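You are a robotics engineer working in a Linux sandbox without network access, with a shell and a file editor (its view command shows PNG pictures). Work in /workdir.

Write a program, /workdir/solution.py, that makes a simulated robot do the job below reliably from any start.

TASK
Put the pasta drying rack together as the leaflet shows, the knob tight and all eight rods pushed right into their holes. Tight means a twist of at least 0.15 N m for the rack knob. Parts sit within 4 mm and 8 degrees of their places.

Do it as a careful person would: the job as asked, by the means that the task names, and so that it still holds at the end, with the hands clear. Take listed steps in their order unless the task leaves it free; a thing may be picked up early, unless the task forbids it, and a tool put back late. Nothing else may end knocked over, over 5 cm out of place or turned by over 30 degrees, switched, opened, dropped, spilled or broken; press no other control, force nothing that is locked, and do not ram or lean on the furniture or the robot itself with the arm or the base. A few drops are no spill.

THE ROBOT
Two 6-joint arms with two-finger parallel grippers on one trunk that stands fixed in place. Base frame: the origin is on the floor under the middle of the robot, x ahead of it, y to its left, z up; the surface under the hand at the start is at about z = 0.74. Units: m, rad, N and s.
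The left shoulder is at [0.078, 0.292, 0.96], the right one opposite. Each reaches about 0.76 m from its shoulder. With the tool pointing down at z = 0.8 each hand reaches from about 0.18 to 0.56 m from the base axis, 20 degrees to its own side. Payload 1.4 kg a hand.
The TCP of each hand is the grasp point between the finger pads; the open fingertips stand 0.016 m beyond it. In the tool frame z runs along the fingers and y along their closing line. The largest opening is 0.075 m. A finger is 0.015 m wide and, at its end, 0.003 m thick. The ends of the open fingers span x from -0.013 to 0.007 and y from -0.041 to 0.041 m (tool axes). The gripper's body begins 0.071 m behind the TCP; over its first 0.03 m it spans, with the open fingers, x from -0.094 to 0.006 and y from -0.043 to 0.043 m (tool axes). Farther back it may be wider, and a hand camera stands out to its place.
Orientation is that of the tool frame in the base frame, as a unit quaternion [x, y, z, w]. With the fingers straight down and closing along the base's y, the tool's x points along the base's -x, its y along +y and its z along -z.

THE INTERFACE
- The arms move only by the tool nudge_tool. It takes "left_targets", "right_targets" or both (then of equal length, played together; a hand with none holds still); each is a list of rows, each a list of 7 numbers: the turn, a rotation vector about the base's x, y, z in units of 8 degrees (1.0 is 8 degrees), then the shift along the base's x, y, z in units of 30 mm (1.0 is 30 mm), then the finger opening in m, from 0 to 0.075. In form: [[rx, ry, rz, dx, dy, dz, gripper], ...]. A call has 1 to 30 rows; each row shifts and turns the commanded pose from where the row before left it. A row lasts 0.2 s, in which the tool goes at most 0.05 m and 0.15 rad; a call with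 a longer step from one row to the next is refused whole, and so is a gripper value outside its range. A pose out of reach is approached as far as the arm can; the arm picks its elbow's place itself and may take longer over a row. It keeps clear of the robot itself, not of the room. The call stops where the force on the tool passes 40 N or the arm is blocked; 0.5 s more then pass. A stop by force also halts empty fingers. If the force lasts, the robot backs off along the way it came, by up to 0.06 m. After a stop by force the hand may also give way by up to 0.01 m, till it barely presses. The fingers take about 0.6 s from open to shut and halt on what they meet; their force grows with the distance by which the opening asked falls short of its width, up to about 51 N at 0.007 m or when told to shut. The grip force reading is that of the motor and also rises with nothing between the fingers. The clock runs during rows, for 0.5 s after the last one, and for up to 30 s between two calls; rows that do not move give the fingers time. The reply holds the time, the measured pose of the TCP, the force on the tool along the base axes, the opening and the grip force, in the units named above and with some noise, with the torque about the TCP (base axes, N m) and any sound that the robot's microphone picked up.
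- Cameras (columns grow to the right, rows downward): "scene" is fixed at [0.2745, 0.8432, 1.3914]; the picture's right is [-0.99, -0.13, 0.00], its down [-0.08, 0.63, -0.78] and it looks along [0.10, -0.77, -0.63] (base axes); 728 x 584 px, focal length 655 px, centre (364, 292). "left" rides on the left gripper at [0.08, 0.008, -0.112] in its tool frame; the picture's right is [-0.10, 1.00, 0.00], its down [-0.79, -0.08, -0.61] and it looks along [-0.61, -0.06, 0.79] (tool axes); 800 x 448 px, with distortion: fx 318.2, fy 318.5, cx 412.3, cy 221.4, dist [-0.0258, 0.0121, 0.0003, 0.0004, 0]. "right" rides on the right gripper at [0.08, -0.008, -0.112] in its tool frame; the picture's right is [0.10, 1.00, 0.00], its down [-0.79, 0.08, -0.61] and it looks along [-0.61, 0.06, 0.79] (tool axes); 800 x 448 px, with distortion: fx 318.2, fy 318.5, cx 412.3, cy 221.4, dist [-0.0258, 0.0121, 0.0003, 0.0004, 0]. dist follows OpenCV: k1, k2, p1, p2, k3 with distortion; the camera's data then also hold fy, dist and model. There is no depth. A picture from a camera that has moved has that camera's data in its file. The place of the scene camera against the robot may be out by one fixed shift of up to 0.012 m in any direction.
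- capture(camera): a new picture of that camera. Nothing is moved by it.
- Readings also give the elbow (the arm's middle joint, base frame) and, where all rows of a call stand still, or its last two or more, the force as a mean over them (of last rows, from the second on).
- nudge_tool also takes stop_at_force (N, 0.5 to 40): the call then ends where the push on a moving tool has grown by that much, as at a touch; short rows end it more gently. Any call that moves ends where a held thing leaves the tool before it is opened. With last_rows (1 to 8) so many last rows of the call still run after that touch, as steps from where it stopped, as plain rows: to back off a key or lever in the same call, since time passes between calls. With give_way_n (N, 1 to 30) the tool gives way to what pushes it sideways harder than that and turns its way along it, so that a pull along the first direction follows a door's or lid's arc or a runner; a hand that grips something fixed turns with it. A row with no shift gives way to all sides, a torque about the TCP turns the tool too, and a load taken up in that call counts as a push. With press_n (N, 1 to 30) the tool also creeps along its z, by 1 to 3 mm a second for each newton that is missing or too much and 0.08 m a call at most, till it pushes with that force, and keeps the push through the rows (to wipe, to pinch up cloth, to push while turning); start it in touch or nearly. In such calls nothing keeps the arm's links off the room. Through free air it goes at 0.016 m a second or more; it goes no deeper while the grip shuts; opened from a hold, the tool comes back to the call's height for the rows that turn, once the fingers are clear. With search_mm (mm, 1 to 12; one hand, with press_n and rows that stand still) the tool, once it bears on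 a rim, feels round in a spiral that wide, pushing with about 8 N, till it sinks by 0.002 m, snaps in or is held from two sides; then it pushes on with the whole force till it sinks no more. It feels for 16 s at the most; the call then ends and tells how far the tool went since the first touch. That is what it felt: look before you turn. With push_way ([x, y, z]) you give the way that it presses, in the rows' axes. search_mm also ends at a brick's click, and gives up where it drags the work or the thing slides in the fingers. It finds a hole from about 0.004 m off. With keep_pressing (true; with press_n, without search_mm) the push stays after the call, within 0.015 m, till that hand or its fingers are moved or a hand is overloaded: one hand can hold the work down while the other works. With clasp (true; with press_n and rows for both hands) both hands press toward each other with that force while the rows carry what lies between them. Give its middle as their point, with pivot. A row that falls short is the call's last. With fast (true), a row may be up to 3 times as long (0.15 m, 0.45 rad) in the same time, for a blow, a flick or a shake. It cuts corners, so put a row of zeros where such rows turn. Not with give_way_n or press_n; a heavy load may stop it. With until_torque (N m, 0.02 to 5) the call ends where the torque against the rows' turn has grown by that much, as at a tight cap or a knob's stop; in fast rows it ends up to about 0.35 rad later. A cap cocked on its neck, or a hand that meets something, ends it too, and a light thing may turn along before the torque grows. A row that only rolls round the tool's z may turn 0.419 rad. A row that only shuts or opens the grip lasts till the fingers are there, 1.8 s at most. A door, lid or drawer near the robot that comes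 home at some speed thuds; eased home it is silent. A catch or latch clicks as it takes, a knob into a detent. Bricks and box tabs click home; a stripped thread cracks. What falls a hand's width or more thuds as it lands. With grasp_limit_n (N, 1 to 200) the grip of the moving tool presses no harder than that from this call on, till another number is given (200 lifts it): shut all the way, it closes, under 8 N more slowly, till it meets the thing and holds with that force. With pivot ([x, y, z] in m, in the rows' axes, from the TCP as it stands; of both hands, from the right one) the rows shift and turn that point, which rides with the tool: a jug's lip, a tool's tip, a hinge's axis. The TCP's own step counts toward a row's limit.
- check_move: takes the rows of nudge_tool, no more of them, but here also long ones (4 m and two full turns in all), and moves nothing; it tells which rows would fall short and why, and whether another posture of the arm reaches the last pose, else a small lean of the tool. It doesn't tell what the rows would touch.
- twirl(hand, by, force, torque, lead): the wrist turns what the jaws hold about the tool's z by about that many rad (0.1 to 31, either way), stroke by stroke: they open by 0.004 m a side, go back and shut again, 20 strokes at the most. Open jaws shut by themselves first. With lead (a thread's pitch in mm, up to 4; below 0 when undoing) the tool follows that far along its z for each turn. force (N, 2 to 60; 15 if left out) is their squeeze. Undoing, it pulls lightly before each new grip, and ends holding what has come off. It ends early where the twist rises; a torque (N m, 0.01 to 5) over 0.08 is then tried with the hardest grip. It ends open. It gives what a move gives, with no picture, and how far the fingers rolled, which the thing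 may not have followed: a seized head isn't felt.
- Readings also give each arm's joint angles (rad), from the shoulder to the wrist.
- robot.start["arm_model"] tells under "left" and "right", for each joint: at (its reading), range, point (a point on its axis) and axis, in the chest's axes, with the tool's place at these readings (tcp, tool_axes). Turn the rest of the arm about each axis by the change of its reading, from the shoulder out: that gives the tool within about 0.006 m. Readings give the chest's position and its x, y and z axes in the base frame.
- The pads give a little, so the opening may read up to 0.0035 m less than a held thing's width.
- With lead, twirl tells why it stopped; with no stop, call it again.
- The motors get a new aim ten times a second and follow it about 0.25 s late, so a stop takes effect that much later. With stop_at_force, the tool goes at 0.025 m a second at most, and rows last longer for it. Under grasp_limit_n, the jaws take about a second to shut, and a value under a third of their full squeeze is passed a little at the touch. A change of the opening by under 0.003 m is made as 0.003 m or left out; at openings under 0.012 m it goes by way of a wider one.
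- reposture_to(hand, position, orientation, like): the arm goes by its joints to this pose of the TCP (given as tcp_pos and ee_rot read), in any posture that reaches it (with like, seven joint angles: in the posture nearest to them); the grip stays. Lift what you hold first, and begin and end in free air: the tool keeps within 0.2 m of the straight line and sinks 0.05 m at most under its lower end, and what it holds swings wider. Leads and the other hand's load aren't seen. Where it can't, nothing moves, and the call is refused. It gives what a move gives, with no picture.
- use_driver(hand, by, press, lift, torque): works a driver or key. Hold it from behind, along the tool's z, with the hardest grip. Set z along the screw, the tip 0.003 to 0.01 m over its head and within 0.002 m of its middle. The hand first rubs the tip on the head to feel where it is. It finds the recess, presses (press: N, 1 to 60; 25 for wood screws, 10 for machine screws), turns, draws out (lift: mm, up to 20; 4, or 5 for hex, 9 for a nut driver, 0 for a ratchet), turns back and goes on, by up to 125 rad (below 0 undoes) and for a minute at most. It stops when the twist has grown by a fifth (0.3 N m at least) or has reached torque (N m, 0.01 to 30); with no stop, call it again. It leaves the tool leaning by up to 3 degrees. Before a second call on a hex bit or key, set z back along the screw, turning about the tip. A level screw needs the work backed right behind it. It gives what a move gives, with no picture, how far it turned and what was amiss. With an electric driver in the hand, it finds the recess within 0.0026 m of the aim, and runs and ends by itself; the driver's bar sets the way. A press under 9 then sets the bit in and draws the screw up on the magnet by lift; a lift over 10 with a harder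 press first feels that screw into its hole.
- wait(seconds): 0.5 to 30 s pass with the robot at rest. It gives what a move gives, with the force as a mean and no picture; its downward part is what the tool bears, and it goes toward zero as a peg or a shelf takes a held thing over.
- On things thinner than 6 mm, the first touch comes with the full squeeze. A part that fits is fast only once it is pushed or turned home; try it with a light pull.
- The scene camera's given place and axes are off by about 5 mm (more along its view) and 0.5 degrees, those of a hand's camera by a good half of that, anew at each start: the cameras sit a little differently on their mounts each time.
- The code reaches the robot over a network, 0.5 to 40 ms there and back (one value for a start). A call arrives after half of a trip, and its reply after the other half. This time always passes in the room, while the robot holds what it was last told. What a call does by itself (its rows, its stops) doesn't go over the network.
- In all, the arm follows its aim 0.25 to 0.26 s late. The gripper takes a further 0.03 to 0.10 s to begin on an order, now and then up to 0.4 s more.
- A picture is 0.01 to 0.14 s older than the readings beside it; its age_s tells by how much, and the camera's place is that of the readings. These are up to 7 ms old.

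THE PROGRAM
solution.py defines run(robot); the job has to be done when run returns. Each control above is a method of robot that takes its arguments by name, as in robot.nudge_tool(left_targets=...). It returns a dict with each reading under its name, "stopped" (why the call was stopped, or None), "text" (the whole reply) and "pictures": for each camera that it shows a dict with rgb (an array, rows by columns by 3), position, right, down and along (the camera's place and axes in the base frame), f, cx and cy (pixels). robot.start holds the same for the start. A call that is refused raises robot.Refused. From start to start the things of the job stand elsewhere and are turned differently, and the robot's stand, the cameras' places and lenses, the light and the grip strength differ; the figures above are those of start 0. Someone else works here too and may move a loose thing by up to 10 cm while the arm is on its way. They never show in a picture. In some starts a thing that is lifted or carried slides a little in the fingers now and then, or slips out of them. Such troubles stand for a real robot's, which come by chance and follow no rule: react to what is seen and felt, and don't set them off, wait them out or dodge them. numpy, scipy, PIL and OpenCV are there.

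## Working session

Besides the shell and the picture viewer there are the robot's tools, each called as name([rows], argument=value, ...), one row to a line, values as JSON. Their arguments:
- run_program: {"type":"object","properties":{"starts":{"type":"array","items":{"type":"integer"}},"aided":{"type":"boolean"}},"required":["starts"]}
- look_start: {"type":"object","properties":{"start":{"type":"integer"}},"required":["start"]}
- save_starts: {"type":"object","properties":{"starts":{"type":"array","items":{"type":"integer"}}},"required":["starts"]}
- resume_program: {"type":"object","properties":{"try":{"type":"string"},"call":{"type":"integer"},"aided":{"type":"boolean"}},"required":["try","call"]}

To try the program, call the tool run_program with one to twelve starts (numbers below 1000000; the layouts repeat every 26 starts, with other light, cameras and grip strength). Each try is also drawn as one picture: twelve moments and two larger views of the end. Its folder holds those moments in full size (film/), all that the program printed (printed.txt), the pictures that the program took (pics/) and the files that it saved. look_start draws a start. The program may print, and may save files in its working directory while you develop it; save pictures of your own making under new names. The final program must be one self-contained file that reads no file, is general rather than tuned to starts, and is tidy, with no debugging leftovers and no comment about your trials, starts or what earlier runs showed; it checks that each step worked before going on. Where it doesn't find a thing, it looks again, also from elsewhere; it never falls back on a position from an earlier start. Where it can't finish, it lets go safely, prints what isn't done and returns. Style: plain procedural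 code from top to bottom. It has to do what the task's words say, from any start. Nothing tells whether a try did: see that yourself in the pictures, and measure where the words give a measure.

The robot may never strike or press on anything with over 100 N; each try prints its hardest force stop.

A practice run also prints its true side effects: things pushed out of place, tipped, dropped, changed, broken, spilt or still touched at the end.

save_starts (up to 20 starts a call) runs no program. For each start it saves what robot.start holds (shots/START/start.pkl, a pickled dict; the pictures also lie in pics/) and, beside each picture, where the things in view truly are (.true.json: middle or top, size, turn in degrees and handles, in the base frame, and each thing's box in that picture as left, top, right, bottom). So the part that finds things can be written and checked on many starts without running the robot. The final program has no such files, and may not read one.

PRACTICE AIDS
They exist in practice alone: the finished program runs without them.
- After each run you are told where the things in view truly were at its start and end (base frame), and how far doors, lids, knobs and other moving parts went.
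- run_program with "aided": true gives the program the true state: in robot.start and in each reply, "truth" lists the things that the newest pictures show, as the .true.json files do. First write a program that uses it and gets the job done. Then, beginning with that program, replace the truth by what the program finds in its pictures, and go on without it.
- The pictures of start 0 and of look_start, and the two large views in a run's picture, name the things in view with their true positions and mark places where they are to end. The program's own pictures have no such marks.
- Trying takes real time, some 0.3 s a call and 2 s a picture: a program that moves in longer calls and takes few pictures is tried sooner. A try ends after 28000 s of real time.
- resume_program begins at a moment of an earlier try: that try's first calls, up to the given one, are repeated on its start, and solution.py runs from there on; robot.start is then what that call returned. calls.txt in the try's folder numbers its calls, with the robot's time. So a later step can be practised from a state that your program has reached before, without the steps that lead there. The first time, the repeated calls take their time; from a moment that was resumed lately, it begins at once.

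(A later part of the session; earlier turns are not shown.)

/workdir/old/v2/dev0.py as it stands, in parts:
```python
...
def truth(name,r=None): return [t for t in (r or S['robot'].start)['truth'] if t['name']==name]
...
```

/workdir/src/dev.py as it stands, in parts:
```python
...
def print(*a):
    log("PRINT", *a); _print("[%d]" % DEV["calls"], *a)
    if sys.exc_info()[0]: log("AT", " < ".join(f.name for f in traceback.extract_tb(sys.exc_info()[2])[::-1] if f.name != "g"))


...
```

```bash
cd /workdir; awk -F'[][ ]' '$2>=120 && $2<=235' runs/058_start284/log.txt | cut -c1-260
```

```text
[120 151s|265]   grip left 25.5
[122 153s|268]   see left PO 0.90/0.4 SP 0.98/0.4 r4 0.87/0.4 r3 0.90/0.4 | 
[122 153s|268] STEP
[123 153s|269]   see scene LO 0.92/0.1 UP 0.96/0.1 RE 0.91/0.0 SP 0.98/0.0 GR 0.94/0.0 KN 0.96/0.0 r4 0.88/0.0 r5 0.84/0.0 | 
[123 153s|269]   see scene  | 
[123 153s|269] FIT_ON PO
[124 158s|274]   move left miss [ 0.5  2.8 -6. ] F[-0.7, 1.8, 1.0] M0.02 w25.5 | PO [ 0.5  2.9 39.9] [0.7 0.6 0.3]
[125 158s|276]   see left PO 0.96/0.2 | PO [ 0.5  2.9 39.7] [0.7 0.5 0.4]
[126 161s|281]   move right miss [ 0.7 -1.3 -1.7] F[-1.2, -0.4, 2.0] M-0.09 w74.7 | PO [ 0.5  2.8 39.8] [0.7 0.5 0.4]
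[127 161s|283]   see right PO 0.65/2.0 LO 0.96/1.1 UP 0.95/1.1 SP 0.96/1.4 GR 0.93/2.1 r4 0.91/1.4 | PO [ 0.9  1.1 41.4] [ 0.5  0.5 -0.5]
[128 161s|284]   see left PO 0.94/0.2 | PO [ 0.8  1.2 41.3] [ 0.5  0.5 -0.5]
[129 163s|286]   move left miss [ 0.1  0.4 -1.8] F[1.1, 0.7, 1.4] M0.01 w25.5 | PO [ 0.   0.4 29.1] [ 0.4  0.5 -0.2]
[130 163s|288]   see right PO 0.81/1.3 LO 0.95/0.1 UP 0.97/0.2 SP 0.96/0.2 GR 0.90/0.2 r4 0.91/0.4 | PO [-0.   0.1 30.2] [ 0.4  0.6 -0.2]
[131 163s|290]   see left PO 0.92/0.3 | PO [ 0.   0.1 29.9] [ 0.3  0.5 -0.2]
[132 164s|291]   move left miss [-1.5  0.6 -1. ] F[-0.6, 0.3, -0.5] M0.04 w25.5 | PO [-0.9  0.4 30.4] [0.2 0.2 0.1]
[133 165s|291]   move left miss [ 0.1 -0.1  0.9] F[0.6, 0.8, 0.4] M0.01 w25.5 | PO [-0.3 -0.2 32. ] [-0.1 -0.2  0.1]
[134 165s|293]   see right PO 0.87/0.6 LO 0.96/0.1 UP 0.97/0.1 SP 0.94/0.1 GR 0.89/0.1 r4 0.88/0.2 | PO [-0.6 -0.4 32.5] [-0.  -0.   0.1]
[135 165s|295]   see left PO 0.95/0.3 | PO [-0.5 -0.4 32.2] [-0.1 -0.2  0.1]
[136 166s|296]   move left miss [ 0.1 -0.5  0.9] F[-0.1, 0.2, 0.4] M0.00 w25.5 | PO [-0.4 -0.7 32. ] [-0.1 -0.4  0.1]
[137 167s|296]   move left miss [ 0.1 -0.  -1. ] F[0.6, 0.6, -0.3] M-0.01 w25.5 | PO [-0.7 -0.5 29.9] [ 0.1 -0.2  0.1]
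[138 167s|298]   see right PO 0.82/0.7 LO 0.97/0.0 UP 0.96/0.1 SP 0.95/0.1 GR 0.91/0.1 r4 0.87/0.1 | PO [-0.7 -0.8 30.6] [ 0.2 -0.   0.1]
[139 167s|299]   see left PO 0.94/0.2 | PO [-0.7 -0.8 30.4] [ 0.1 -0.1  0.1]
[140 171s|304]   move right miss [-1.8  0.2 -1.5] F[-0.3, 0.4, 1.3] M-0.03 w74.7 | PO [-0.8 -0.8 30.2] [ 0.2 -0.   0.1]
[141 171s|306]   see right PO 0.89/1.2 LO 0.97/1.2 UP 0.91/1.2 SP 0.96/0.8 r1 0.88/0.9 r2 0.84/0.9 | PO [ 0.1 -1.1 30.5] [-0.1 -0.3  0.6]
[142 171s|308]   see left PO 0.94/0.3 | PO [ 0.1 -1.  30.3] [-0.  -0.3  0.6]
[143 172s|309]   move left miss [-2.3 -2.7 -0.5] F[-0.2, -1.2, -0.5] M-0.01 w25.5 | PO [-2.3 -2.6 28.9] [ 0.1  0.  -0.5]
[144 173s|310]   move left miss [-0.5 -0.6 -0.2] F[-1.9, 0.9, 1.2] M-0.03 w25.5 | PO [-0.6 -0.6 28.7] [ 0.   0.1 -0.3]
[145 174s|311]   move left miss [1.1 1.  0.8] F[1.9, -1.5, -2.4] M-0.02 w25.5 | PO [ 1.   1.1 31.8] [-0.1 -0.1  0.3]
[146 174s|313]   see right PO 0.87/0.5 LO 0.96/0.1 UP 0.94/0.1 SP 0.95/0.1 r1 0.89/0.0 r2 0.87/0.1 | PO [ 1.5  1.  31.9] [-0.1 -0.1  0.6]
[147 174s|314]   see left PO 0.94/0.3 | PO [ 1.4  1.1 31.9] [-0.1 -0.1  0.6]
[148 175s|315]   move left miss [0.4 0.2 0.6] F[0.8, 0.0, -2.1] M0.02 w25.5 | PO [ 0.5  0.4 31.7] [-0.1 -0.1  0.2]
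[149 176s|316]   move left miss [0.4 0.4 0.1] F[0.4, -0.9, -2.8] M0.00 w25.5 | PO [ 0.5  0.4 31.8] [-0.1 -0.1  0.2]
[150 176s|317]   move left miss [-0.2  0.2  0.1] F[0.1, -0.7, -2.4] M0.02 w25.5 | PO [-0.1  0.2 31.9] [-0.1  0.  -0.2]
[151 176s|318]   see right PO 0.94/0.4 LO 0.98/0.1 UP 0.94/0.1 SP 0.96/0.1 r1 0.88/0.1 r2 0.85/0.2 | PO [-0.4  0.3 31.9] [-0.   0.1 -0. ]
[152 176s|319]   see left PO 0.94/0.2 | PO [-0.4  0.4 31.9] [ 0.   0.1 -0. ]
[153 178s|321]   move left miss [ 0.   0.1 -0. ] F[0.6, -0.7, -2.5] M-0.02 w25.5 | PO [-0.1  0.4 32.6] [-0.1 -0.   0.1]
[154 179s|322]   move left miss [ 0.3 -0.5  3.3] F[-1.3, -0.1, 2.4] M0.01 w25.5 | PO [ 0.9 -0.6 26. ] [-0.2 -0.2 -0. ]
[155 180s|324]   move left miss [-3.1  2.8 -7.5] F[1.2, -1.1, -0.9] M0.01 w25.5 | PO [-3.2  2.8 16.8] [0.9 1.2 0. ]
[156 182s|328]   move left miss [-1.7  1.5 -5.7] F[-0.9, 0.5, 0.1] M-0.01 w25.5 | PO [-1.9  2.1  1.5] [0.7 1.1 0.1]
[157 184s|330]   move left miss [-0.2  0.  -0.5] F[-1.7, 2.6, 3.3] M-0.07 w25.5 | PO [-0.3  0.   0.5] [ 0.2  0.2 -0.1]
[158 185s|331]   grip left 46.2
[160 186s|334]   see right PO 0.83/1.5 LO 0.98/2.3 UP 0.94/2.3 SP 0.96/0.1 r1 0.88/0.1 r2 0.89/0.1 | 
[161 186s|336]   see left PO 0.96/1.1 | 
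[161 186s|336]   seated ('PO', np.True_, [0.4, 0.0, 0.6])
[161 186s|336] JOIN_RACK PO
[161 186s|336] STEP
[162 186s|337]   see scene PO 0.69/0.1 RE 0.91/0.1 GR 0.91/0.1 KN 0.95/0.1 r1 0.88/0.1 r2 0.82/0.1 r3 0.91/0.1 r4 0.87/0.1 r5 0.84/0.1 r6 0.89/0.1 r7 0.88/0.1 r8 0.85/0.1 | 
[162 186s|337]   see scene  | 
[162 186s|337]   seated ('RE', np.False_, [478.5, -177.7, 20.3])
[162 186s|337] PICK RE 
[163 192s|341] TAKE_HOLD right RE [0.  0.  7.2] [  0. 136.   0.]
[165 197s|348]   see right RE 0.97/0.9 | 
[168 202s|352]   grip right 58.5
[170 204s|355]   see right RE 0.86/0.3 | 
[170 204s|355] STEP
[171 204s|357]   see scene LO 0.96/0.1 UP 0.97/0.1 PO 0.89/0.1 SP 0.96/0.0 GR 0.93/0.0 r1 0.87/0.0 r2 0.85/0.0 r3 0.84/0.0 r4 0.87/0.0 r5 0.79/0.0 r6 0.81/0.0 r7 0.81/0.0 r8 0.75/0.0 | 
[171 204s|357]   see scene  | 
[171 204s|357] FIT_ON RE
[172 209s|365]   move right miss [ 2.2 -0.9 -1.1] F[-1.3, -1.0, -0.1] M-0.02 w58.5 | RE [  2.2  -0.8 110. ] [ 0.2  0.1 -0.1]
[173 209s|366]   see right RE 0.84/0.1 PO 0.83/2.7 r4 0.88/2.7 r3 0.92/2.8 r2 0.89/2.8 | RE [  3.3   0.8 110.5] [ 0.5 -0.1  0.1]
[174 212s|372]   move left miss [1.8 1.8 1.8] F[0.0, 0.3, -1.1] M0.01 w75.1 | RE [  2.8   0.6 110.2] [ 0.4 -0.   0.1]
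[175 212s|373]   see left RE 0.95/0.9 PO 0.91/1.7 r8 0.91/1.2 r7 0.90/1.2 r6 0.86/1.2 | RE [  1.8  -0.4 110.7] [ 0.7 -0.3  0.2]
[176 212s|374]   see right RE 0.81/0.3 PO 0.82/0.4 r4 0.90/0.3 r3 0.89/0.3 r2 0.87/0.3 | RE [  1.9  -0.4 110.5] [ 0.5 -0.1  0.3]
[177 215s|377]   move right miss [ 0.6 -0.3  3.8] F[3.4, 3.5, 2.3] M0.02 w58.5 | RE [ 0.7 -0.3 89.3] [ 0.  -0.1 -0.2]
[178 215s|379]   see left RE 0.98/0.2 PO 0.88/0.2 r8 0.91/0.1 r7 0.90/0.1 r6 0.91/0.1 | RE [ 0.5 -0.5 89.3] [ 0.1 -0.2 -0.3]
[179 215s|381]   see right RE 0.83/0.3 PO 0.56/1.0 r4 0.83/2.2 r3 0.90/2.2 r2 0.91/2.2 | RE [ 0.2 -0.5 88.7] [-0.  -0.1 -0.3]
[180 216s|383]   move right miss [-1.   0.4 -0. ] F[2.3, 1.7, 1.1] M-0.04 w58.5 | RE [-1.   0.4 85.5] [0.1 0.  0.2]
[181 217s|384]   move right miss [-0.3 -0.2 -0.2] F[0.5, 1.2, -0.5] M-0.04 w58.5 | RE [-0.4 -0.2 85.6] [-0.1 -0.1  0. ]
[182 217s|385]   see left RE 0.98/0.3 PO 0.86/0.2 r8 0.91/0.3 r7 0.90/0.3 r6 0.89/0.3 | RE [-0.3 -0.3 85.8] [ 0.1 -0.3 -0. ]
[183 217s|386]   see right RE 0.82/0.5 PO 0.89/0.7 r4 0.92/0.8 r3 0.91/0.8 r2 0.89/0.9 | RE [-0.2 -0.3 85.8] [-0.1 -0.2  0. ]
[184 218s|389]   move right miss [-0.4 -0.5  0.2] F[0.1, 1.0, 0.0] M-0.04 w58.5 | RE [-0.5 -0.7 74.3] [-0.2 -0.1  0. ]
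[185 220s|392]   move right miss [ 0.2  0.5 -0.3] F[0.5, -0.9, 0.8] M0.02 w58.5 | RE [ 0.2  0.5 61.2] [-0.1  0.   0.1]
[186 222s|394]   move right miss [-0.   0.5 -0.4] F[-0.4, 0.0, 0.6] M0.02 w58.5 | RE [-0.2  0.4 49.7] [-0.  -0.   0.3]
[187 223s|397]   move right miss [ 0.8  0.1 -2.2] F[0.2, 0.5, 0.6] M-0.01 w58.5 | RE [ 0.8  0.1 35.3] [-0.3  0.   0. ]
[188 225s|400]   move right miss [ 0.2  0.1 -1.4] F[-0.1, -0.2, 0.5] M-0.03 w58.5 | RE [ 0.2  0.1 24. ] [-0.1  0.1  0.1]
[189 226s|402]   move right miss [ 0.4  0.  -0.5] F[0.1, -0.6, 0.8] M0.03 w58.5 | RE [ 0.4 -0.  12.7] [-0.2  0.1  0.1]
[190 228s|405]   move right miss [ 0.1  0.7 -0.2] F[0.7, -0.4, 0.9] M0.03 w58.5 | RE [0.1 0.7 0.8] [-0.2  0.   0.2]
[191 229s|406]   grip right 74.7
[193 230s|409]   see left RE 0.95/1.1 PO 0.75/1.0 r8 0.91/0.2 r7 0.90/0.2 r6 0.83/0.2 | 
[194 230s|410]   see right RE 0.88/1.1 PO 0.85/0.9 SP 0.97/0.4 GR 0.97/0.3 r4 0.92/0.6 | 
[194 230s|410]   seated ('RE', np.True_, [0.5, 0.6, 0.4])
[194 230s|410] JOIN_RACK RE
[194 230s|410] STEP
[195 230s|412]   see scene LO 0.98/0.3 UP 0.91/0.3 PO 0.80/0.2 RE 0.90/0.2 SP 0.90/0.0 GR 0.92/0.0 KN 0.96/0.1 r1 0.87/0.0 r2 0.90/0.0 r5 0.84/0.1 r6 0.90/0.1 r7 0.86/0.1 r8 0.85/0.1 | 
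[195 230s|412]   see scene  | 
[195 230s|412]   seated ('SP', np.False_, [103.6, -201.9, 18.6])
[195 230s|412] PICK SP 
[196 234s|415] TAKE_HOLD right SP [0.  0.  1.7] [  0. 132.   0.]
[199 242s|422]   see right SP 0.09/0.4 UP 0.97/0.7 LO 0.90/0.7 PO 0.83/0.4 | 
[199 242s|422] FORGET SP
[199 242s|422] PRINT Setback: the white spacer is not where it was
[199 242s|422] AT confirm < reach_for < take_hold < pick < fetch < next_step < next_step < work
[199 242s|422] GET_CLEAR
[200 244s|423]   grip right 67.7
[202 245s|426]   see left LO 0.94/12.3 UP 0.98/12.3 PO 0.76/12.6 GR 0.95/1.6 KN 0.97/2.1 r1 0.87/0.4 r2 0.88/0.4 r3 0.89/0.4 r4 0.89/0.4 | 
[202 245s|426]   see left  | 
[202 245s|430]   enter SP [454.3 155.3 757. ] [  0.    0.  126.1]
[202 245s|430]   see left SP 0.92/1.0 | 
[203 245s|435]   see right LO 0.94/1.3 UP 0.97/1.2 PO 0.56/1.1 RE 0.03/1.1 SP 0.96/1.7 GR 0.91/1.0 KN 0.97/0.6 r1 0.72/2.1 r2 0.86/2.1 r3 0.70/2.1 r4 0.85/2.1 | 
[203 245s|435]   see right  | 
[203 245s|435] STEP
[204 245s|437]   see scene LO 0.93/0.3 UP 0.95/0.3 PO 0.66/1.9 RE 0.86/2.8 GR 0.93/0.0 KN 0.96/0.0 r1 0.86/0.1 r2 0.85/0.0 r3 0.83/0.1 r4 0.82/0.1 r5 0.83/0.2 r6 0.88/0.3 r7 0.86/0.3 r8 0.85/0.4 | 
[204 245s|437]   see scene  | 
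[204 245s|437]   seated ('SP', np.False_, [163.2, -201.7, 11.9])
[204 245s|437] PICK SP 
[205 254s|442] TAKE_HOLD left SP [0.  0.  1.7] [  0. 132.   0.]
[207 258s|446]   see left SP 0.98/2.1 r4 0.84/0.7 r3 0.82/0.7 r2 0.77/0.8 | 
[210 262s|450]   grip left 27.4
[212 264s|454]   see left SP 0.94/1.8 r3 0.80/0.5 r2 0.80/0.5 r1 0.82/0.6 | 
[212 264s|454] STEP
[213 264s|455]   see scene LO 0.44/0.0 UP 0.32/0.0 PO 0.12/0.0 RE 0.01/0.0 GR 0.93/0.0 KN 0.96/0.0 r1 0.85/0.0 r2 0.81/0.0 r5 0.85/0.0 | 
[213 264s|458]   relocate_rack (np.False_, 9, '[416.1  -0.4 754.1] [ 0.   0.  49.4]')
[213 264s|458]   see scene  | 
[213 264s|458] FIT_ON SP
[214 270s|465]   move left miss [0.8 0.2 0.1] F[0.7, 0.8, 1.0] M-0.03 w27.4 | SP [ 0.8  0.2 87.1] [-0.2  0.1 -0.1]
[215 270s|468]   see left SP 0.94/0.1 PO 0.01/0.8 RE 0.01/0.8 r8 0.93/1.5 r7 0.93/1.5 r6 0.92/1.6 | SP [ 0.4 -0.2 87.4] [-0.4 -0.  -0.3]
[216 274s|472]   move right miss [ 0.9 -1.9  3.6] F[3.0, -1.1, 1.5] M-0.04 w74.7 | SP [ 0.2 -0.3 87. ] [-0.4  0.  -0.3]
[217 274s|474]   see right SP 0.95/1.2 PO 0.02/0.6 RE 0.33/0.5 | SP [-0.4  0.3 87. ] [-0.1  0.2 -0. ]
[218 274s|475]   see left SP 0.94/0.1 PO 0.01/0.1 RE 0.01/0.1 r8 0.93/0.1 r7 0.93/0.1 r6 0.92/0.1 | SP [-0.3  0.2 87. ] [-0.2  0.1 -0.1]
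[218 274s|475] PRINT Setback: the rack post is not where it was
[218 274s|475] AT look_twice < fit_on < next_step < next_step < work
[218 274s|475] GET_CLEAR
[219 274s|477]   see left PO 0.02/0.1 RE 0.02/0.1 KN 0.95/0.1 r5 0.89/0.1 r6 0.92/0.1 r7 0.93/0.1 r8 0.93/0.1 | SP [-0.3  0.3 87.1] [-0.2  0.1 -0.1]
[219 274s|478]   relocate_rack (np.False_, 1, '[416.   -0.5 754.1] [-0.   0.  49.4]')
[219 274s|478]   see left  | SP [-0.3  0.3 87.1] [-0.2  0.1 -0.1]
[220 274s|481]   see right PO 0.02/0.0 RE 0.27/0.0 | SP [-0.3  0.3 87.1] [-0.2  0.1 -0.1]
[220 274s|481]   relocate_rack (np.False_, 1, '[416.   -0.5 754.1] [-0.   0.  49.4]')
[220 274s|481]   see right  | SP [-0.3  0.3 87.1] [-0.2  0.1 -0.1]
[220 274s|481] STEP
[221 274s|484]   see scene LO 0.85/5.0 UP 0.92/5.1 GR 0.93/0.0 KN 0.96/0.0 r1 0.86/0.0 r2 0.81/0.0 r5 0.84/0.0 r6 0.86/0.0 r7 0.87/0.0 r8 0.85/0.0 | SP [ 4.4 -1.4 87.1] [-0.2  0.1 -2.1]
[221 274s|484]   see scene  | SP [ 4.4 -1.4 87.1] [-0.2  0.1 -2.1]
[221 274s|485] FIT_ON SP
[222 281s|490]   move right miss [ 0.8  2.4 -2. ] F[0.2, 0.5, 0.3] M0.05 w74.7 | SP [ 4.  -1.5 86.5] [-0.2  0.1 -2.1]
[223 282s|491]   move left miss [ 0.2  1.  -1.8] F[1.8, -0.8, -0.2] M-0.03 w27.4 | SP [ 0.2  1.  85.2] [ 0.3  0.2 -0. ]
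[224 282s|492]   see left SP 0.92/0.1 PO 0.03/0.3 RE 0.01/0.3 GR 0.91/0.5 r8 0.93/0.5 r7 0.93/0.5 | SP [ 0.3  1.1 85.2] [ 0.2  0.  -0. ]
[225 286s|496]   move right miss [ 0.7 -1.3  2.6] F[1.0, -0.5, 0.7] M-0.02 w74.7 | SP [-0.   0.7 85.2] [0.2 0.  0. ]
[226 286s|497]   see right SP 0.94/0.8 PO 0.02/0.6 RE 0.26/0.6 | SP [ 0.1  0.7 84.9] [0.5 0.4 0.2]
[227 286s|500]   see left SP 0.94/0.1 PO 0.02/0.1 RE 0.01/0.0 GR 0.91/0.1 r8 0.93/0.1 r7 0.93/0.2 | SP [ 0.2  0.6 85. ] [0.5 0.3 0.1]
[227 286s|500] PRINT Setback: the rack post is not where it was
[227 286s|500] AT look_twice < fit_on < next_step < next_step < work
[227 286s|500] GET_CLEAR
[228 286s|502]   see left PO 0.02/0.1 RE 0.01/0.1 GR 0.91/0.1 r5 0.91/0.1 r6 0.90/0.1 r7 0.93/0.1 r8 0.93/0.1 | SP [ 0.2  0.7 85. ] [0.5 0.3 0.1]
[228 286s|503]   relocate_rack (np.False_, 1, '[411.3   1.3 754.1] [-0.   0.  51.3]')
[228 286s|503]   see left  | SP [ 0.2  0.7 85. ] [0.5 0.3 0.1]
[229 286s|506]   see right PO 0.02/0.0 RE 0.35/0.0 | SP [ 0.2  0.7 85. ] [0.5 0.3 0.1]
[229 286s|507]   relocate_rack (np.False_, 1, '[411.3   1.3 754.1] [-0.   0.  51.3]')
[229 286s|507]   see right  | SP [ 0.2  0.7 85. ] [0.5 0.3 0.1]
[229 286s|507] STEP
[230 286s|509]   see scene LO 0.77/0.1 UP 0.92/0.1 GR 0.92/0.0 KN 0.96/0.0 r1 0.86/0.0 r2 0.81/0.0 r3 0.87/0.0 r5 0.85/0.0 r6 0.91/0.0 r7 0.88/0.0 r8 0.85/0.0 | SP [ 0.2  0.6 85. ] [0.5 0.3 0.2]
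[230 286s|509]   see scene  | SP [ 0.2  0.6 85. ] [0.5 0.3 0.2]
[230 286s|509] FIT_ON SP
[231 293s|514]   move right miss [ 1.4  0.3 -1.8] F[-1.1, 1.2, -1.0] M0.01 w74.7 | SP [ 0.   0.5 85.1] [0.5 0.3 0.1]
[232 294s|515]   move left miss [-0.  -0.2  0.8] F[2.4, -1.1, 0.9] M-0.01 w27.4 | SP [-0.  -0.2 87.8] [-0.   0.   0.2]
[233 294s|517]   see left SP 0.96/0.1 PO 0.03/0.1 RE 0.01/0.1 r8 0.93/0.2 r7 0.93/0.2 r6 0.90/0.2 | SP [-0.  -0.2 87.7] [-0.1 -0.1  0.1]
[234 298s|522]   move right miss [ 1.7 -2.3  0.9] F[1.7, 0.3, 0.5] M-0.04 w74.7 | SP [-0.1 -0.2 87.6] [-0.1 -0.1  0.1]
[235 298s|523]   see right SP 0.88/0.5 PO 0.02/0.2 RE 0.24/0.2 | SP [-0.3  0.1 87.7] [-0.2 -0.2  0.2]
```

View /workdir/runs/058_start284/film.png

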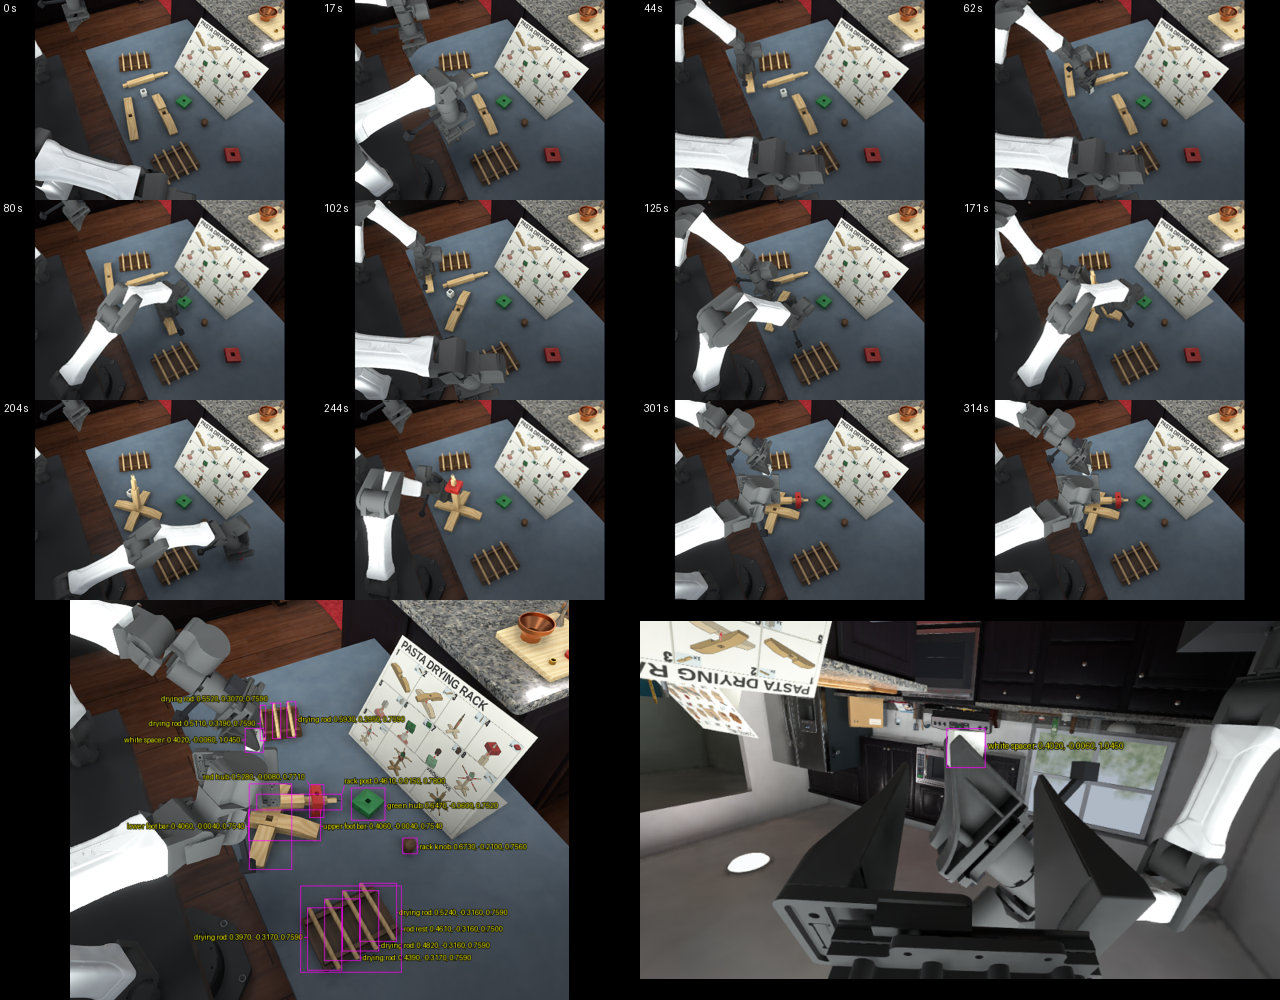

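```bash
cd /workdir; python3 - <<'E'
import json
for l in open('runs/058_start284/truth.jsonl'):
    c,t=json.loads(l)
    if 190<=c<=215:
        print(c,[(x['name'][:10],[round(v*1000) for v in x['centre']],x.get('yaw')) for x in t if x['name'] in('lower foot bar','rack post','red hub','white spacer')])
E
sed -n 193,216p runs/058_start284/calls.txt; ls runs/058_start284/ov | awk -F_ '$1>=193 && $1<=215'; cat src/motion.py
```

```text
193 [('lower foot', [422, -2, 754], -135.0), ('rack post', [422, -2, 876], -135.0), ('red hub', [422, -2, 930], -45.0), ('white spac', [424, 101, 757], -63.0)]
194 [('lower foot', [422, -2, 754], -135.0), ('rack post', [422, -2, 876], -135.0), ('red hub', [422, -2, 930], -45.0), ('white spac', [424, 101, 757], -63.0)]
195 [('lower foot', [422, -2, 754], -135.0), ('rack post', [422, -2, 876], -135.0), ('red hub', [422, -2, 930], -45.0), ('white spac', [424, 101, 757], -63.0)]
199 [('lower foot', [422, -2, 754], -135.0), ('rack post', [422, -2, 876], -135.0), ('red hub', [422, -2, 930], -45.0), ('white spac', [449, 151, 757], -52.0)]
202 [('lower foot', [411, -5, 754], -130.0), ('rack post', [408, -10, 879], -131.0), ('red hub', [406, -12, 933], -40.0), ('white spac', [449, 151, 757], -52.0)]
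203 [('lower foot', [411, -5, 754], -130.0), ('rack post', [408, -10, 879], -130.0), ('red hub', [406, -12, 934], -40.0), ('white spac', [449, 151, 757], -52.0)]
204 [('lower foot', [411, -5, 754], -130.0), ('rack post', [408, -10, 879], -130.0), ('red hub', [406, -12, 934], -40.0), ('white spac', [449, 151, 757], -52.0)]
207 [('lower foot', [406, -4, 754], -129.0), ('rack post', [461, 15, 780], -39.0), ('red hub', [528, -8, 771], -109.0), ('white spac', [449, 151, 757], -52.0)]
212 [('lower foot', [406, -4, 754], -129.0), ('rack post', [461, 15, 780], -39.0), ('red hub', [528, -8, 771], -109.0), ('white spac', [451, 151, 791], -51.0)]
213 [('lower foot', [406, -4, 754], -129.0), ('rack post', [461, 15, 780], -39.0), ('red hub', [528, -8, 771], -109.0), ('white spac', [451, 151, 791], -51.0)]
215 [('lower foot', [406, -4, 754], -129.0), ('rack post', [461, 15, 780], -39.0), ('red hub', [528, -8, 771], -109.0), ('white spac', [408, -6, 1046], -40.0)]
193 230.1 s capture
194 230.3 s capture
195 230.6 s capture
196 234.5 s nudge_tool
197 241.6 s nudge_tool
198 242.3 s nudge_tool
199 242.3 s capture
200 243.6 s nudge_tool
201 245.0 s nudge_tool
202 245.0 s capture
203 247.8 s capture
204 248.4 s capture
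205 254.2 s nudge_tool
206 258.0 s nudge_tool
207 258.0 s capture
208 259.6 s nudge_tool
209 260.9 s nudge_tool
210 262.3 s nudge_tool
211 263.7 s nudge_tool
212 263.7 s capture
213 263.8 s capture
214 270.0 s nudge_tool
215 270.0 s capture
216 274.3 s nudge_tool
193_left.jpg
194_right.jpg
195_scene.jpg
199_right.jpg
202_left.jpg
203_right.jpg
204_scene.jpg
207_left.jpg
212_left.jpg
213_scene.jpg
215_left.jpg


# ---------------------------------------------------------------- moving soft, rubbing joints

FRICTION = np.array([4.0, 11.0, 7.5, 5.5, 6.0, 4.7]) * 1e-3
JOINT_STEP = np.array([0.12, 0.14, 0.16, 0.14, 0.15, 0.2])
LEVER = np.array([0.55, 0.6, 0.45, 0.3, 0.2, 0.15])
MASS = {LOWER: 0.14, UPPER: 0.14, POST: 0.08, RED: 0.05, GREEN: 0.05, SPACER: 0.015, KNOB: 0.015}
AIM_LOST = np.diag([0.015] * 3 + [0.05] * 3) ** 2
ARMS_APART = 0.02
OPEN = 0.075


class Setback(Exception):
    """A step did not go as planned."""


def read_joints(reply, hand):
    """The joint readings, sharpened with the more finely given place of the TCP."""
    q = np.delete(np.array(reply[hand + "_joint angles"], float), 2)
    J = jacobian(hand, q)[:3]
    return q + J.T @ np.linalg.solve(J @ J.T + 0.06 * np.eye(3), reply[hand + "_tcp_pos"] - forward(hand, q)[:3, 3])


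def begin(robot):
    start = robot.start
    WORLD.update({"robot": robot, "P": np.zeros((SIZE, SIZE)), "table tint": {}, "rests": [], "leaflet": None, "table": (0, -1, 1), "site": None,
                  "rack": [], "tight": False, "pair": {}, "chosen": {}, "holes": {}, "home": set(), "inspected": False,
                  "rounds": 0, "failures": 0, "chance": np.random.default_rng(1)})
    THINGS.clear()
    for hand in SIDE:
        q = read_joints(start, hand)
        ARMS[hand] = {"q": q, "aim": forward(hand, q), "errors": ARM_ERRORS.copy(), "way": np.zeros(6), "load": np.zeros(6), "push": np.zeros(6),
                      "friction": FRICTION.copy(), "droop": np.zeros(6),
                      "lag doubt": np.diag(np.concatenate([0.25 * FRICTION, np.full(6, 0.002), np.full(6, 0.004)]) ** 2),
                      "width": start[hand + "_grip_width"], "opening": OPEN,
                      "mount": inv(forward(hand, q)) @ stated_pose(start["pictures"][hand])}
        WORLD["P"][SLOT[hand], SLOT[hand]] = arm_doubt(hand)
    put("scene", stated_pose(start["pictures"]["scene"]), [0.008] * 3 + [0.008] * 3)


def ask(control, **arguments):
    """Calls one of the robot's controls and takes in the readings of its reply."""
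    reply = getattr(WORLD["robot"], control)(**arguments)
    for hand in SIDE:
        note_joints(hand, read_joints(reply, hand))
        ARMS[hand]["width"] = reply[hand + "_grip_width"]
    return reply


def carried(hand):
    return [name for name in THINGS if carrier(name) == hand]


def load_torque(hand, q, push):
    """The torque on the joints from what the hand carries, and from its push on the world: a force and a moment at the TCP."""
    torque = -jacobian(hand, q).T @ push
    for name in carried(hand):
        if THINGS[name]["parent"] == hand:
            torque -= 9.81 * MASS.get(name, 0.007) * jacobian(hand, q, THINGS[name]["T"][:3, 3])[2]
    return torque


def play(aims, **options):
    """Sends each hand's commanded poses, a row each; returns the last reply."""
    count = max(len(poses) for poses in aims.values())
    rows = {}
    for hand, poses in aims.items():
        poses = [ARMS[hand]["aim"]] + poses + poses[-1:] * (count - len(poses))
        rows[hand] = [np.roll(step_between(A, B), 3) / np.repeat([np.radians(8), 0.03], 3) for A, B in zip(poses, poses[1:])]
    pieces = [int(max(max(np.linalg.norm(r[i][:3]) / 1.07, np.linalg.norm(r[i][3:]) / 1.66) for r in rows.values())) + 1 for i in range(count)]
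    rows = {hand: [[*map(float, row / n), ARMS[hand]["opening"]] for row, n in zip(rows[hand], pieces) for _ in range(n)] for hand in rows}
    for first in range(0, sum(pieces), 30):
        reply = ask("nudge_tool", **{hand + "_targets": rows[hand][first:first + 30] for hand in rows}, **options)
        if "out of reach" in reply["text"]:
            reply["stopped"] = reply["stopped"] or "an arm fell short"
        if reply["stopped"]:
            for hand in SIDE:
                lose_aim(hand)
            return reply
    for hand in aims:
        ARMS[hand]["aim"] = aims[hand][-1]
    return reply


def lose_aim(hand):
    """After the robot has set the commanded pose by itself, it is taken to lie where the tool is."""
    ARMS[hand]["aim"] = forward(hand, ARMS[hand]["q"])
    ARMS[hand]["lag doubt"][12:, 12:] += AIM_LOST


def joint_lag(hand):
    """How far each joint is commanded beyond where it is."""
    arm = ARMS[hand]
    return np.linalg.solve(jacobian(hand, true_joints(hand)), step_between(forward(hand, arm["q"]), arm["aim"]))


def pull_on(hand):
    """How far each joint is pulled towards slipping, from -1 to 1."""
    arm = ARMS[hand]
    return np.clip((joint_lag(hand) - arm["droop"] + load_torque(hand, true_joints(hand), arm["push"]) / STIFFNESS) / arm["friction"], -1, 1)


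def leading_aims(hand, Q, push):
    """Commanded poses that lead the wanted joint angles by droop, load and friction, while the push changes to a new one.

    Also gives how each joint is last pulled."""
    arm, last, pull, aims = ARMS[hand], true_joints(hand), pull_on(hand), []
    for q, reading, wrench in zip(Q, readings_for(hand, Q), np.linspace(arm["push"], push, len(Q) + 1)[1:]):
        pull = np.clip(pull + (q - last) / 0.001, -1, 1)
        lead = arm["droop"] + arm["friction"] * pull - load_torque(hand, q, wrench) / STIFFNESS
        aims.append(displaced(forward(hand, reading), jacobian(hand, q) @ lead))
        last = q
    return aims, pull


def learn_lag(hand, pull, steps):
    """Refines the joints' friction and droop, and the commanded pose itself, from where a move through free air has ended."""
    arm = ARMS[hand]
    way, P = np.abs(steps).sum(0), arm["lag doubt"]
    keep = np.repeat([1, np.exp(-way.sum()), 1], 6)
    fresh = np.concatenate([0.1 * FRICTION * min(way.sum(), 1), np.sqrt(1 - keep[6:12] ** 2) * [2, 3, 4, 4, 2, 2] * 1e-3, np.full(6, 1e-4)])
    P = P * np.outer(keep, keep) + np.diag(fresh ** 2)
    guess = keep * np.concatenate([arm["friction"], arm["droop"], np.zeros(6)])
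    used = (np.abs(pull) == 1) & (way > 0.0015)
    J = jacobian(hand, true_joints(hand))
    H, weakest = np.hstack([np.diag(pull), np.eye(6), np.linalg.inv(J)])[used], np.linalg.svd(J)[2][-1, used]
    noise = np.eye(len(H)) * (0.0013 + 0.04 * np.abs(steps[-2:]).max()) ** 2 + 0.007 ** 2 * np.outer(weakest, weakest)
    miss = (joint_lag(hand) + arm["load"] / STIFFNESS)[used] - H @ guess
    if miss @ np.linalg.solve(H @ P @ H.T + noise, miss) > 60:
        P[12:, 12:] += AIM_LOST
    gain = np.linalg.solve(H @ P @ H.T + noise, H @ P).T
    guess = guess + gain @ miss
    arm.update({"friction": np.clip(guess[:6], 0.4 * FRICTION, 2.2 * FRICTION), "droop": guess[6:12],
                "aim": displaced(arm["aim"], -guess[12:]), "lag doubt": P - gain @ H @ P})


def follow(paths, free=True, pushes=None, fingers_first=False, **options):
    """Leads each hand along rows of joint angles, at whose end it pushes as given. A stop that was not asked for is a setback."""
    starts = {hand: true_joints(hand) for hand in paths}
    pushes = pushes or dict.fromkeys(paths, np.zeros(6))
    led = {hand: leading_aims(hand, Q, pushes[hand]) for hand, Q in paths.items()}
    reply = play({hand: [ARMS[hand]["aim"]] * fingers_first + aims for hand, (aims, _) in led.items()}, **options)
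    for hand, Q in paths.items():
        push = np.zeros(6) if reply["stopped"] else pushes[hand]
        ARMS[hand].update(push=push, load=load_torque(hand, ARMS[hand]["q"], push))
        if free and not reply["stopped"]:
            learn_lag(hand, led[hand][1], np.diff([starts[hand], *Q], axis=0))
    if reply["stopped"] and not options:
        raise Setback("a move was stopped: %s" % reply["stopped"])
    return reply


def timed(hand, Q, pace=1.0):
    """Rows along a line of joint angles that start and end gently, and over which the joints' errors change slowly."""
    poses = forward(hand, Q)
    steps = np.array([step_between(A, B) for A, B in zip(poses, poses[1:])])
    effort = np.max([np.linalg.norm(steps[:, :3], axis=1) / 0.04, np.linalg.norm(steps[:, 3:], axis=1) / 0.125,
                     np.abs(np.diff(Q, axis=0) / JOINT_STEP).max(1)], 0) / pace
    effort = np.maximum(effort, np.abs(np.diff(Q - readings_for(hand, Q), axis=0)).max(1) / 0.014) + 1e-6
    along = np.concatenate([[0], np.cumsum(effort)])
    count = int(np.ceil(along[-1] + 1.4))
    steps = np.minimum(1, np.minimum(0.45 * np.arange(1, count + 1), 0.28 * np.arange(count, 0, -1)))
    return np.column_stack([np.interp(np.cumsum(steps) / steps.sum() * along[-1], along, column) for column in np.transpose(Q)])


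def reached(hand, poses):
    """The joint angles for poses of the tool."""
    Q, room = joints_for(hand, np.asarray(poses))
    if room.min() < 0.012:
        raise Setback("a pose lies out of the %s arm's reach" % hand)
    return Q


def rows_through(hand, poses, pace):
    return timed(hand, np.vstack([true_joints(hand), reached(hand, poses)]), pace)


def straight_rows(hand, T, pace):
    A = tool_pose(hand)
    step = step_between(A, T)
    count = int(np.linalg.norm(step / np.repeat([0.012, 0.08], 3))) + 1
    return rows_through(hand, [displaced(A, step * (i + 1) / count) for i in range(count)], pace)


def go_straight(hand, T, pace=0.5, free=True):
    return follow({hand: straight_rows(hand, T, pace)}, free)


def fine_step(hand, T, point, weights):
    """The joint step that best brings the tool to T, seeing that every joint that moves lands a little off, more so if it turns back.

    The point is in the tool frame; the weights turn its miss, and that of the tool's turn, into shares of what is allowed."""
    miss = weights @ step_between(tool_pose(hand) @ pose(point), T @ pose(point))
    J = weights @ jacobian(hand, true_joints(hand), point)
    best, pull = (miss @ miss, np.zeros(6)), pull_on(hand)
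    for used in list(product((False, True), repeat=6))[1:]:
        K, step = J[:, list(used)], np.zeros(6)
        step[list(used)] = np.linalg.solve(K.T @ K + 50 * np.eye(K.shape[1]), K.T @ miss)
        landing = np.multiply(used, 0.0008 + 0.08 * ARMS[hand]["friction"] * np.abs(np.sign(step) - pull))
        cost = np.sum((J @ step - miss) ** 2) + np.sum((J * landing) ** 2)
        if cost < best[0] and np.abs(step[list(used)]).min() > 0.002:
            best = (cost, step)
    return np.linalg.norm(miss), best[1]


def allowing(across, along, angle, way=UP):
    """Weights for a miss across and along a way, and for a miss in the turn."""
    return block_diag((np.eye(3) - np.outer(way, way)) / across + np.outer(way, way) / along, np.eye(3) / angle)


def settle(aims, tries=2):
    """Corrects each hand that is farther from its aim (pose, point, weights) than is allowed."""
    for _ in range(tries):
        steps = {hand: fine_step(hand, *aim) for hand, aim in aims.items()}
        paths = {hand: timed(hand, true_joints(hand) + [0 * step, step], 0.5) if miss > 12 else [true_joints(hand) + step]
                 for hand, (miss, step) in steps.items() if miss > 1 and step.any()}
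        if paths:
            follow(paths)


def grip(hand, opening):
    """Opens or shuts the fingers where they are."""
    ARMS[hand]["opening"] = opening
    play({hand: [ARMS[hand]["aim"]]})


# ---------------------------------------------------------------- keeping clear of things

def fixture_boxes():
    """The leaflet and the rods' rests, each a plate with two ridges."""
    boxes = [] if WORLD["leaflet"] is None else [(WORLD["leaflet"], np.array([0.055, 0.23, 0.16]))]
    for rest in WORLD["rests"]:
        boxes.append((rest @ pose([0, 0, 0.003]), np.array([0.06, 0.09, 0.003])))
        boxes += [(rest @ pose([x, 0, 0.01]), np.array([0.006, 0.088, 0.01])) for x in (-0.046, 0.046)]
    return boxes


def obstacles(skip=()):
    return [box for name in known() if name not in skip for box in part_boxes(name, where(name))] + fixture_boxes()


def balls_of(name, T):
    return np.column_stack([apply(T, SHAPES[name]["balls"][:, :3]), SHAPES[name]["balls"][:, 3]])


def load_balls(hand):
    return np.vstack([NO_BALLS] + [balls_of(name, inv(tool_pose(hand)) @ where(name)) for name in carried(hand)])


def arm_gaps(hand, centres, radii, other):
    """For each set of an arm's balls, the gap to the other arm at its rows of joint angles."""
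    others, sizes = arm_balls(OTHER[hand], np.asarray(other), ARMS[OTHER[hand]]["width"])
    apart = (cdist(centres.reshape(-1, 3), others.reshape(-1, 3)) - np.tile(sizes, len(others))).min(1)
    return (apart.reshape(len(centres), -1) - radii).min(1) - ARMS_APART


def gaps(hand, Q, width, boxes, extra=NO_BALLS, other=()):
    """For each set of joint angles, the least gap (up to 0.05 m) between the arm with extra balls and the table, the trunk,
    the boxes and the other arm at its rows of joint angles. The arm's bulk keeps farther off than the fingers do."""
    Q = np.asarray(Q)
    centres, radii = arm_balls(hand, Q.reshape(-1, 6), width, extra)
    radii = radii + np.where(radii > 0.0185, 0.005, 0)
    front = FINGER_BALLS + len(PALM) + len(extra) + 3
    gap = (np.minimum(box_distance(centres, boxes), centres[..., 2] - TABLE) - radii).min(1)
    gap = np.minimum(gap, (box_distance(centres[:, :front], TRUNK_BOXES) - radii[:front]).min(1))
    if len(other):
        gap = np.minimum(gap, arm_gaps(hand, centres, radii, other))
    return np.minimum(gap, 0.05).reshape(Q.shape[:-1])


def joint_line(vias):
    pieces = [np.linspace(a, b, int(np.abs(b - a) @ LEVER / 0.03) + 2)[1:] for a, b in zip(vias, vias[1:])]
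    return np.vstack([vias[0]] + pieces)


def route(hand, goal, margin=0.03):
    """A line of joint angles from where the arm is to the goal that keeps clear of everything."""
    start, chance = true_joints(hand), WORLD["chance"]
    around = max(ARMS[hand]["width"], ARMS[hand]["opening"]), obstacles(carried(hand)), load_balls(hand), [true_joints(OTHER[hand])]
    ends = gaps(hand, [start, goal], *around)
    low, high = np.minimum(LOW + [0.2, 0.2, 1.2, 0.2, 0.2, 0.2], np.minimum(start, goal)), np.maximum(HIGH - 0.2, np.maximum(start, goal))

    def shortfall(vias):
        Q = joint_line([start] + vias + [goal])
        tools = forward(hand, Q)[:, :3, 3]
        need = np.minimum(*[end - 0.002 + 0.25 * np.linalg.norm(tools - tools[i], axis=1) for i, end in ((0, ends[0]), (-1, ends[1]))])
        lack = np.minimum(need, margin) - gaps(hand, Q, *around)
        return 60 * max(lack.max(), 0) + 0.1 * np.abs(np.diff(Q, axis=0)).max(1).sum(), lack.max(), vias

    def raised(q, up, back):
        T = forward(hand, q)
        T = shifted(T, up * UP - back * unit((T[:3, 3] - arm_base(hand)) * [1, 1, 0]))
        return np.clip(solve_arm(hand, T)[0], low, high)

    best = shortfall([])
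    for attempt in range(260):
        if best[1] <= 0 and (not best[2] or attempt >= 10) or best[1] < 0.3 * margin and attempt >= 100:
            break
        if attempt < 10 or attempt % 3 == 0 or not best[2]:
            up, back = chance.uniform(0, 0.04 + 0.03 * min(attempt, 8), 2), chance.uniform(-0.02, 0.03 * min(attempt, 8), 2)
            f = chance.uniform(0, 0.4)
            vias = [raised(start + f * (goal - start), up[0], back[0]), raised(goal + f * (start - goal), up[1], back[1])]
        else:
            vias = [np.clip(q + chance.normal(0, chance.choice([0.06, 0.15, 0.4]), 6) * chance.integers(0, 2, 6), low, high) for q in best[2]]
        best = min(best, shortfall(vias), key=lambda b: b[0])
    if best[1] > 0.7 * margin:
        raise Setback("the %s arm finds no clear way" % hand)
    return joint_line([start] + best[2] + [goal])


def travel(hand, T):
    follow({hand: timed(hand, route(hand, reached(hand, T)))})


def back_off(hands, distance=0.05):
    """Draws the hands back along their fingers, as far as they can reach."""
    paths = {}
    for hand in hands:
        poses = np.array([backed(tool_pose(hand), d) for d in np.arange(distance, 0, -0.01)[::-1]])
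        poses = poses[np.minimum.accumulate(joints_for(hand, poses)[1]) > 0.012]
        paths[hand] = rows_through(hand, poses, 0.5) if len(poses) else [true_joints(hand)]
    follow(paths)


def stand_back(hand):
    T = pose([0.3, 0.42 * SIDE[hand], 1.0], tool_axes(0.2 * SIDE[hand], 0.25))
    if np.linalg.norm(tool_pose(hand)[:3, 3] - T[:3, 3]) > 0.03:
        travel(hand, T)
```

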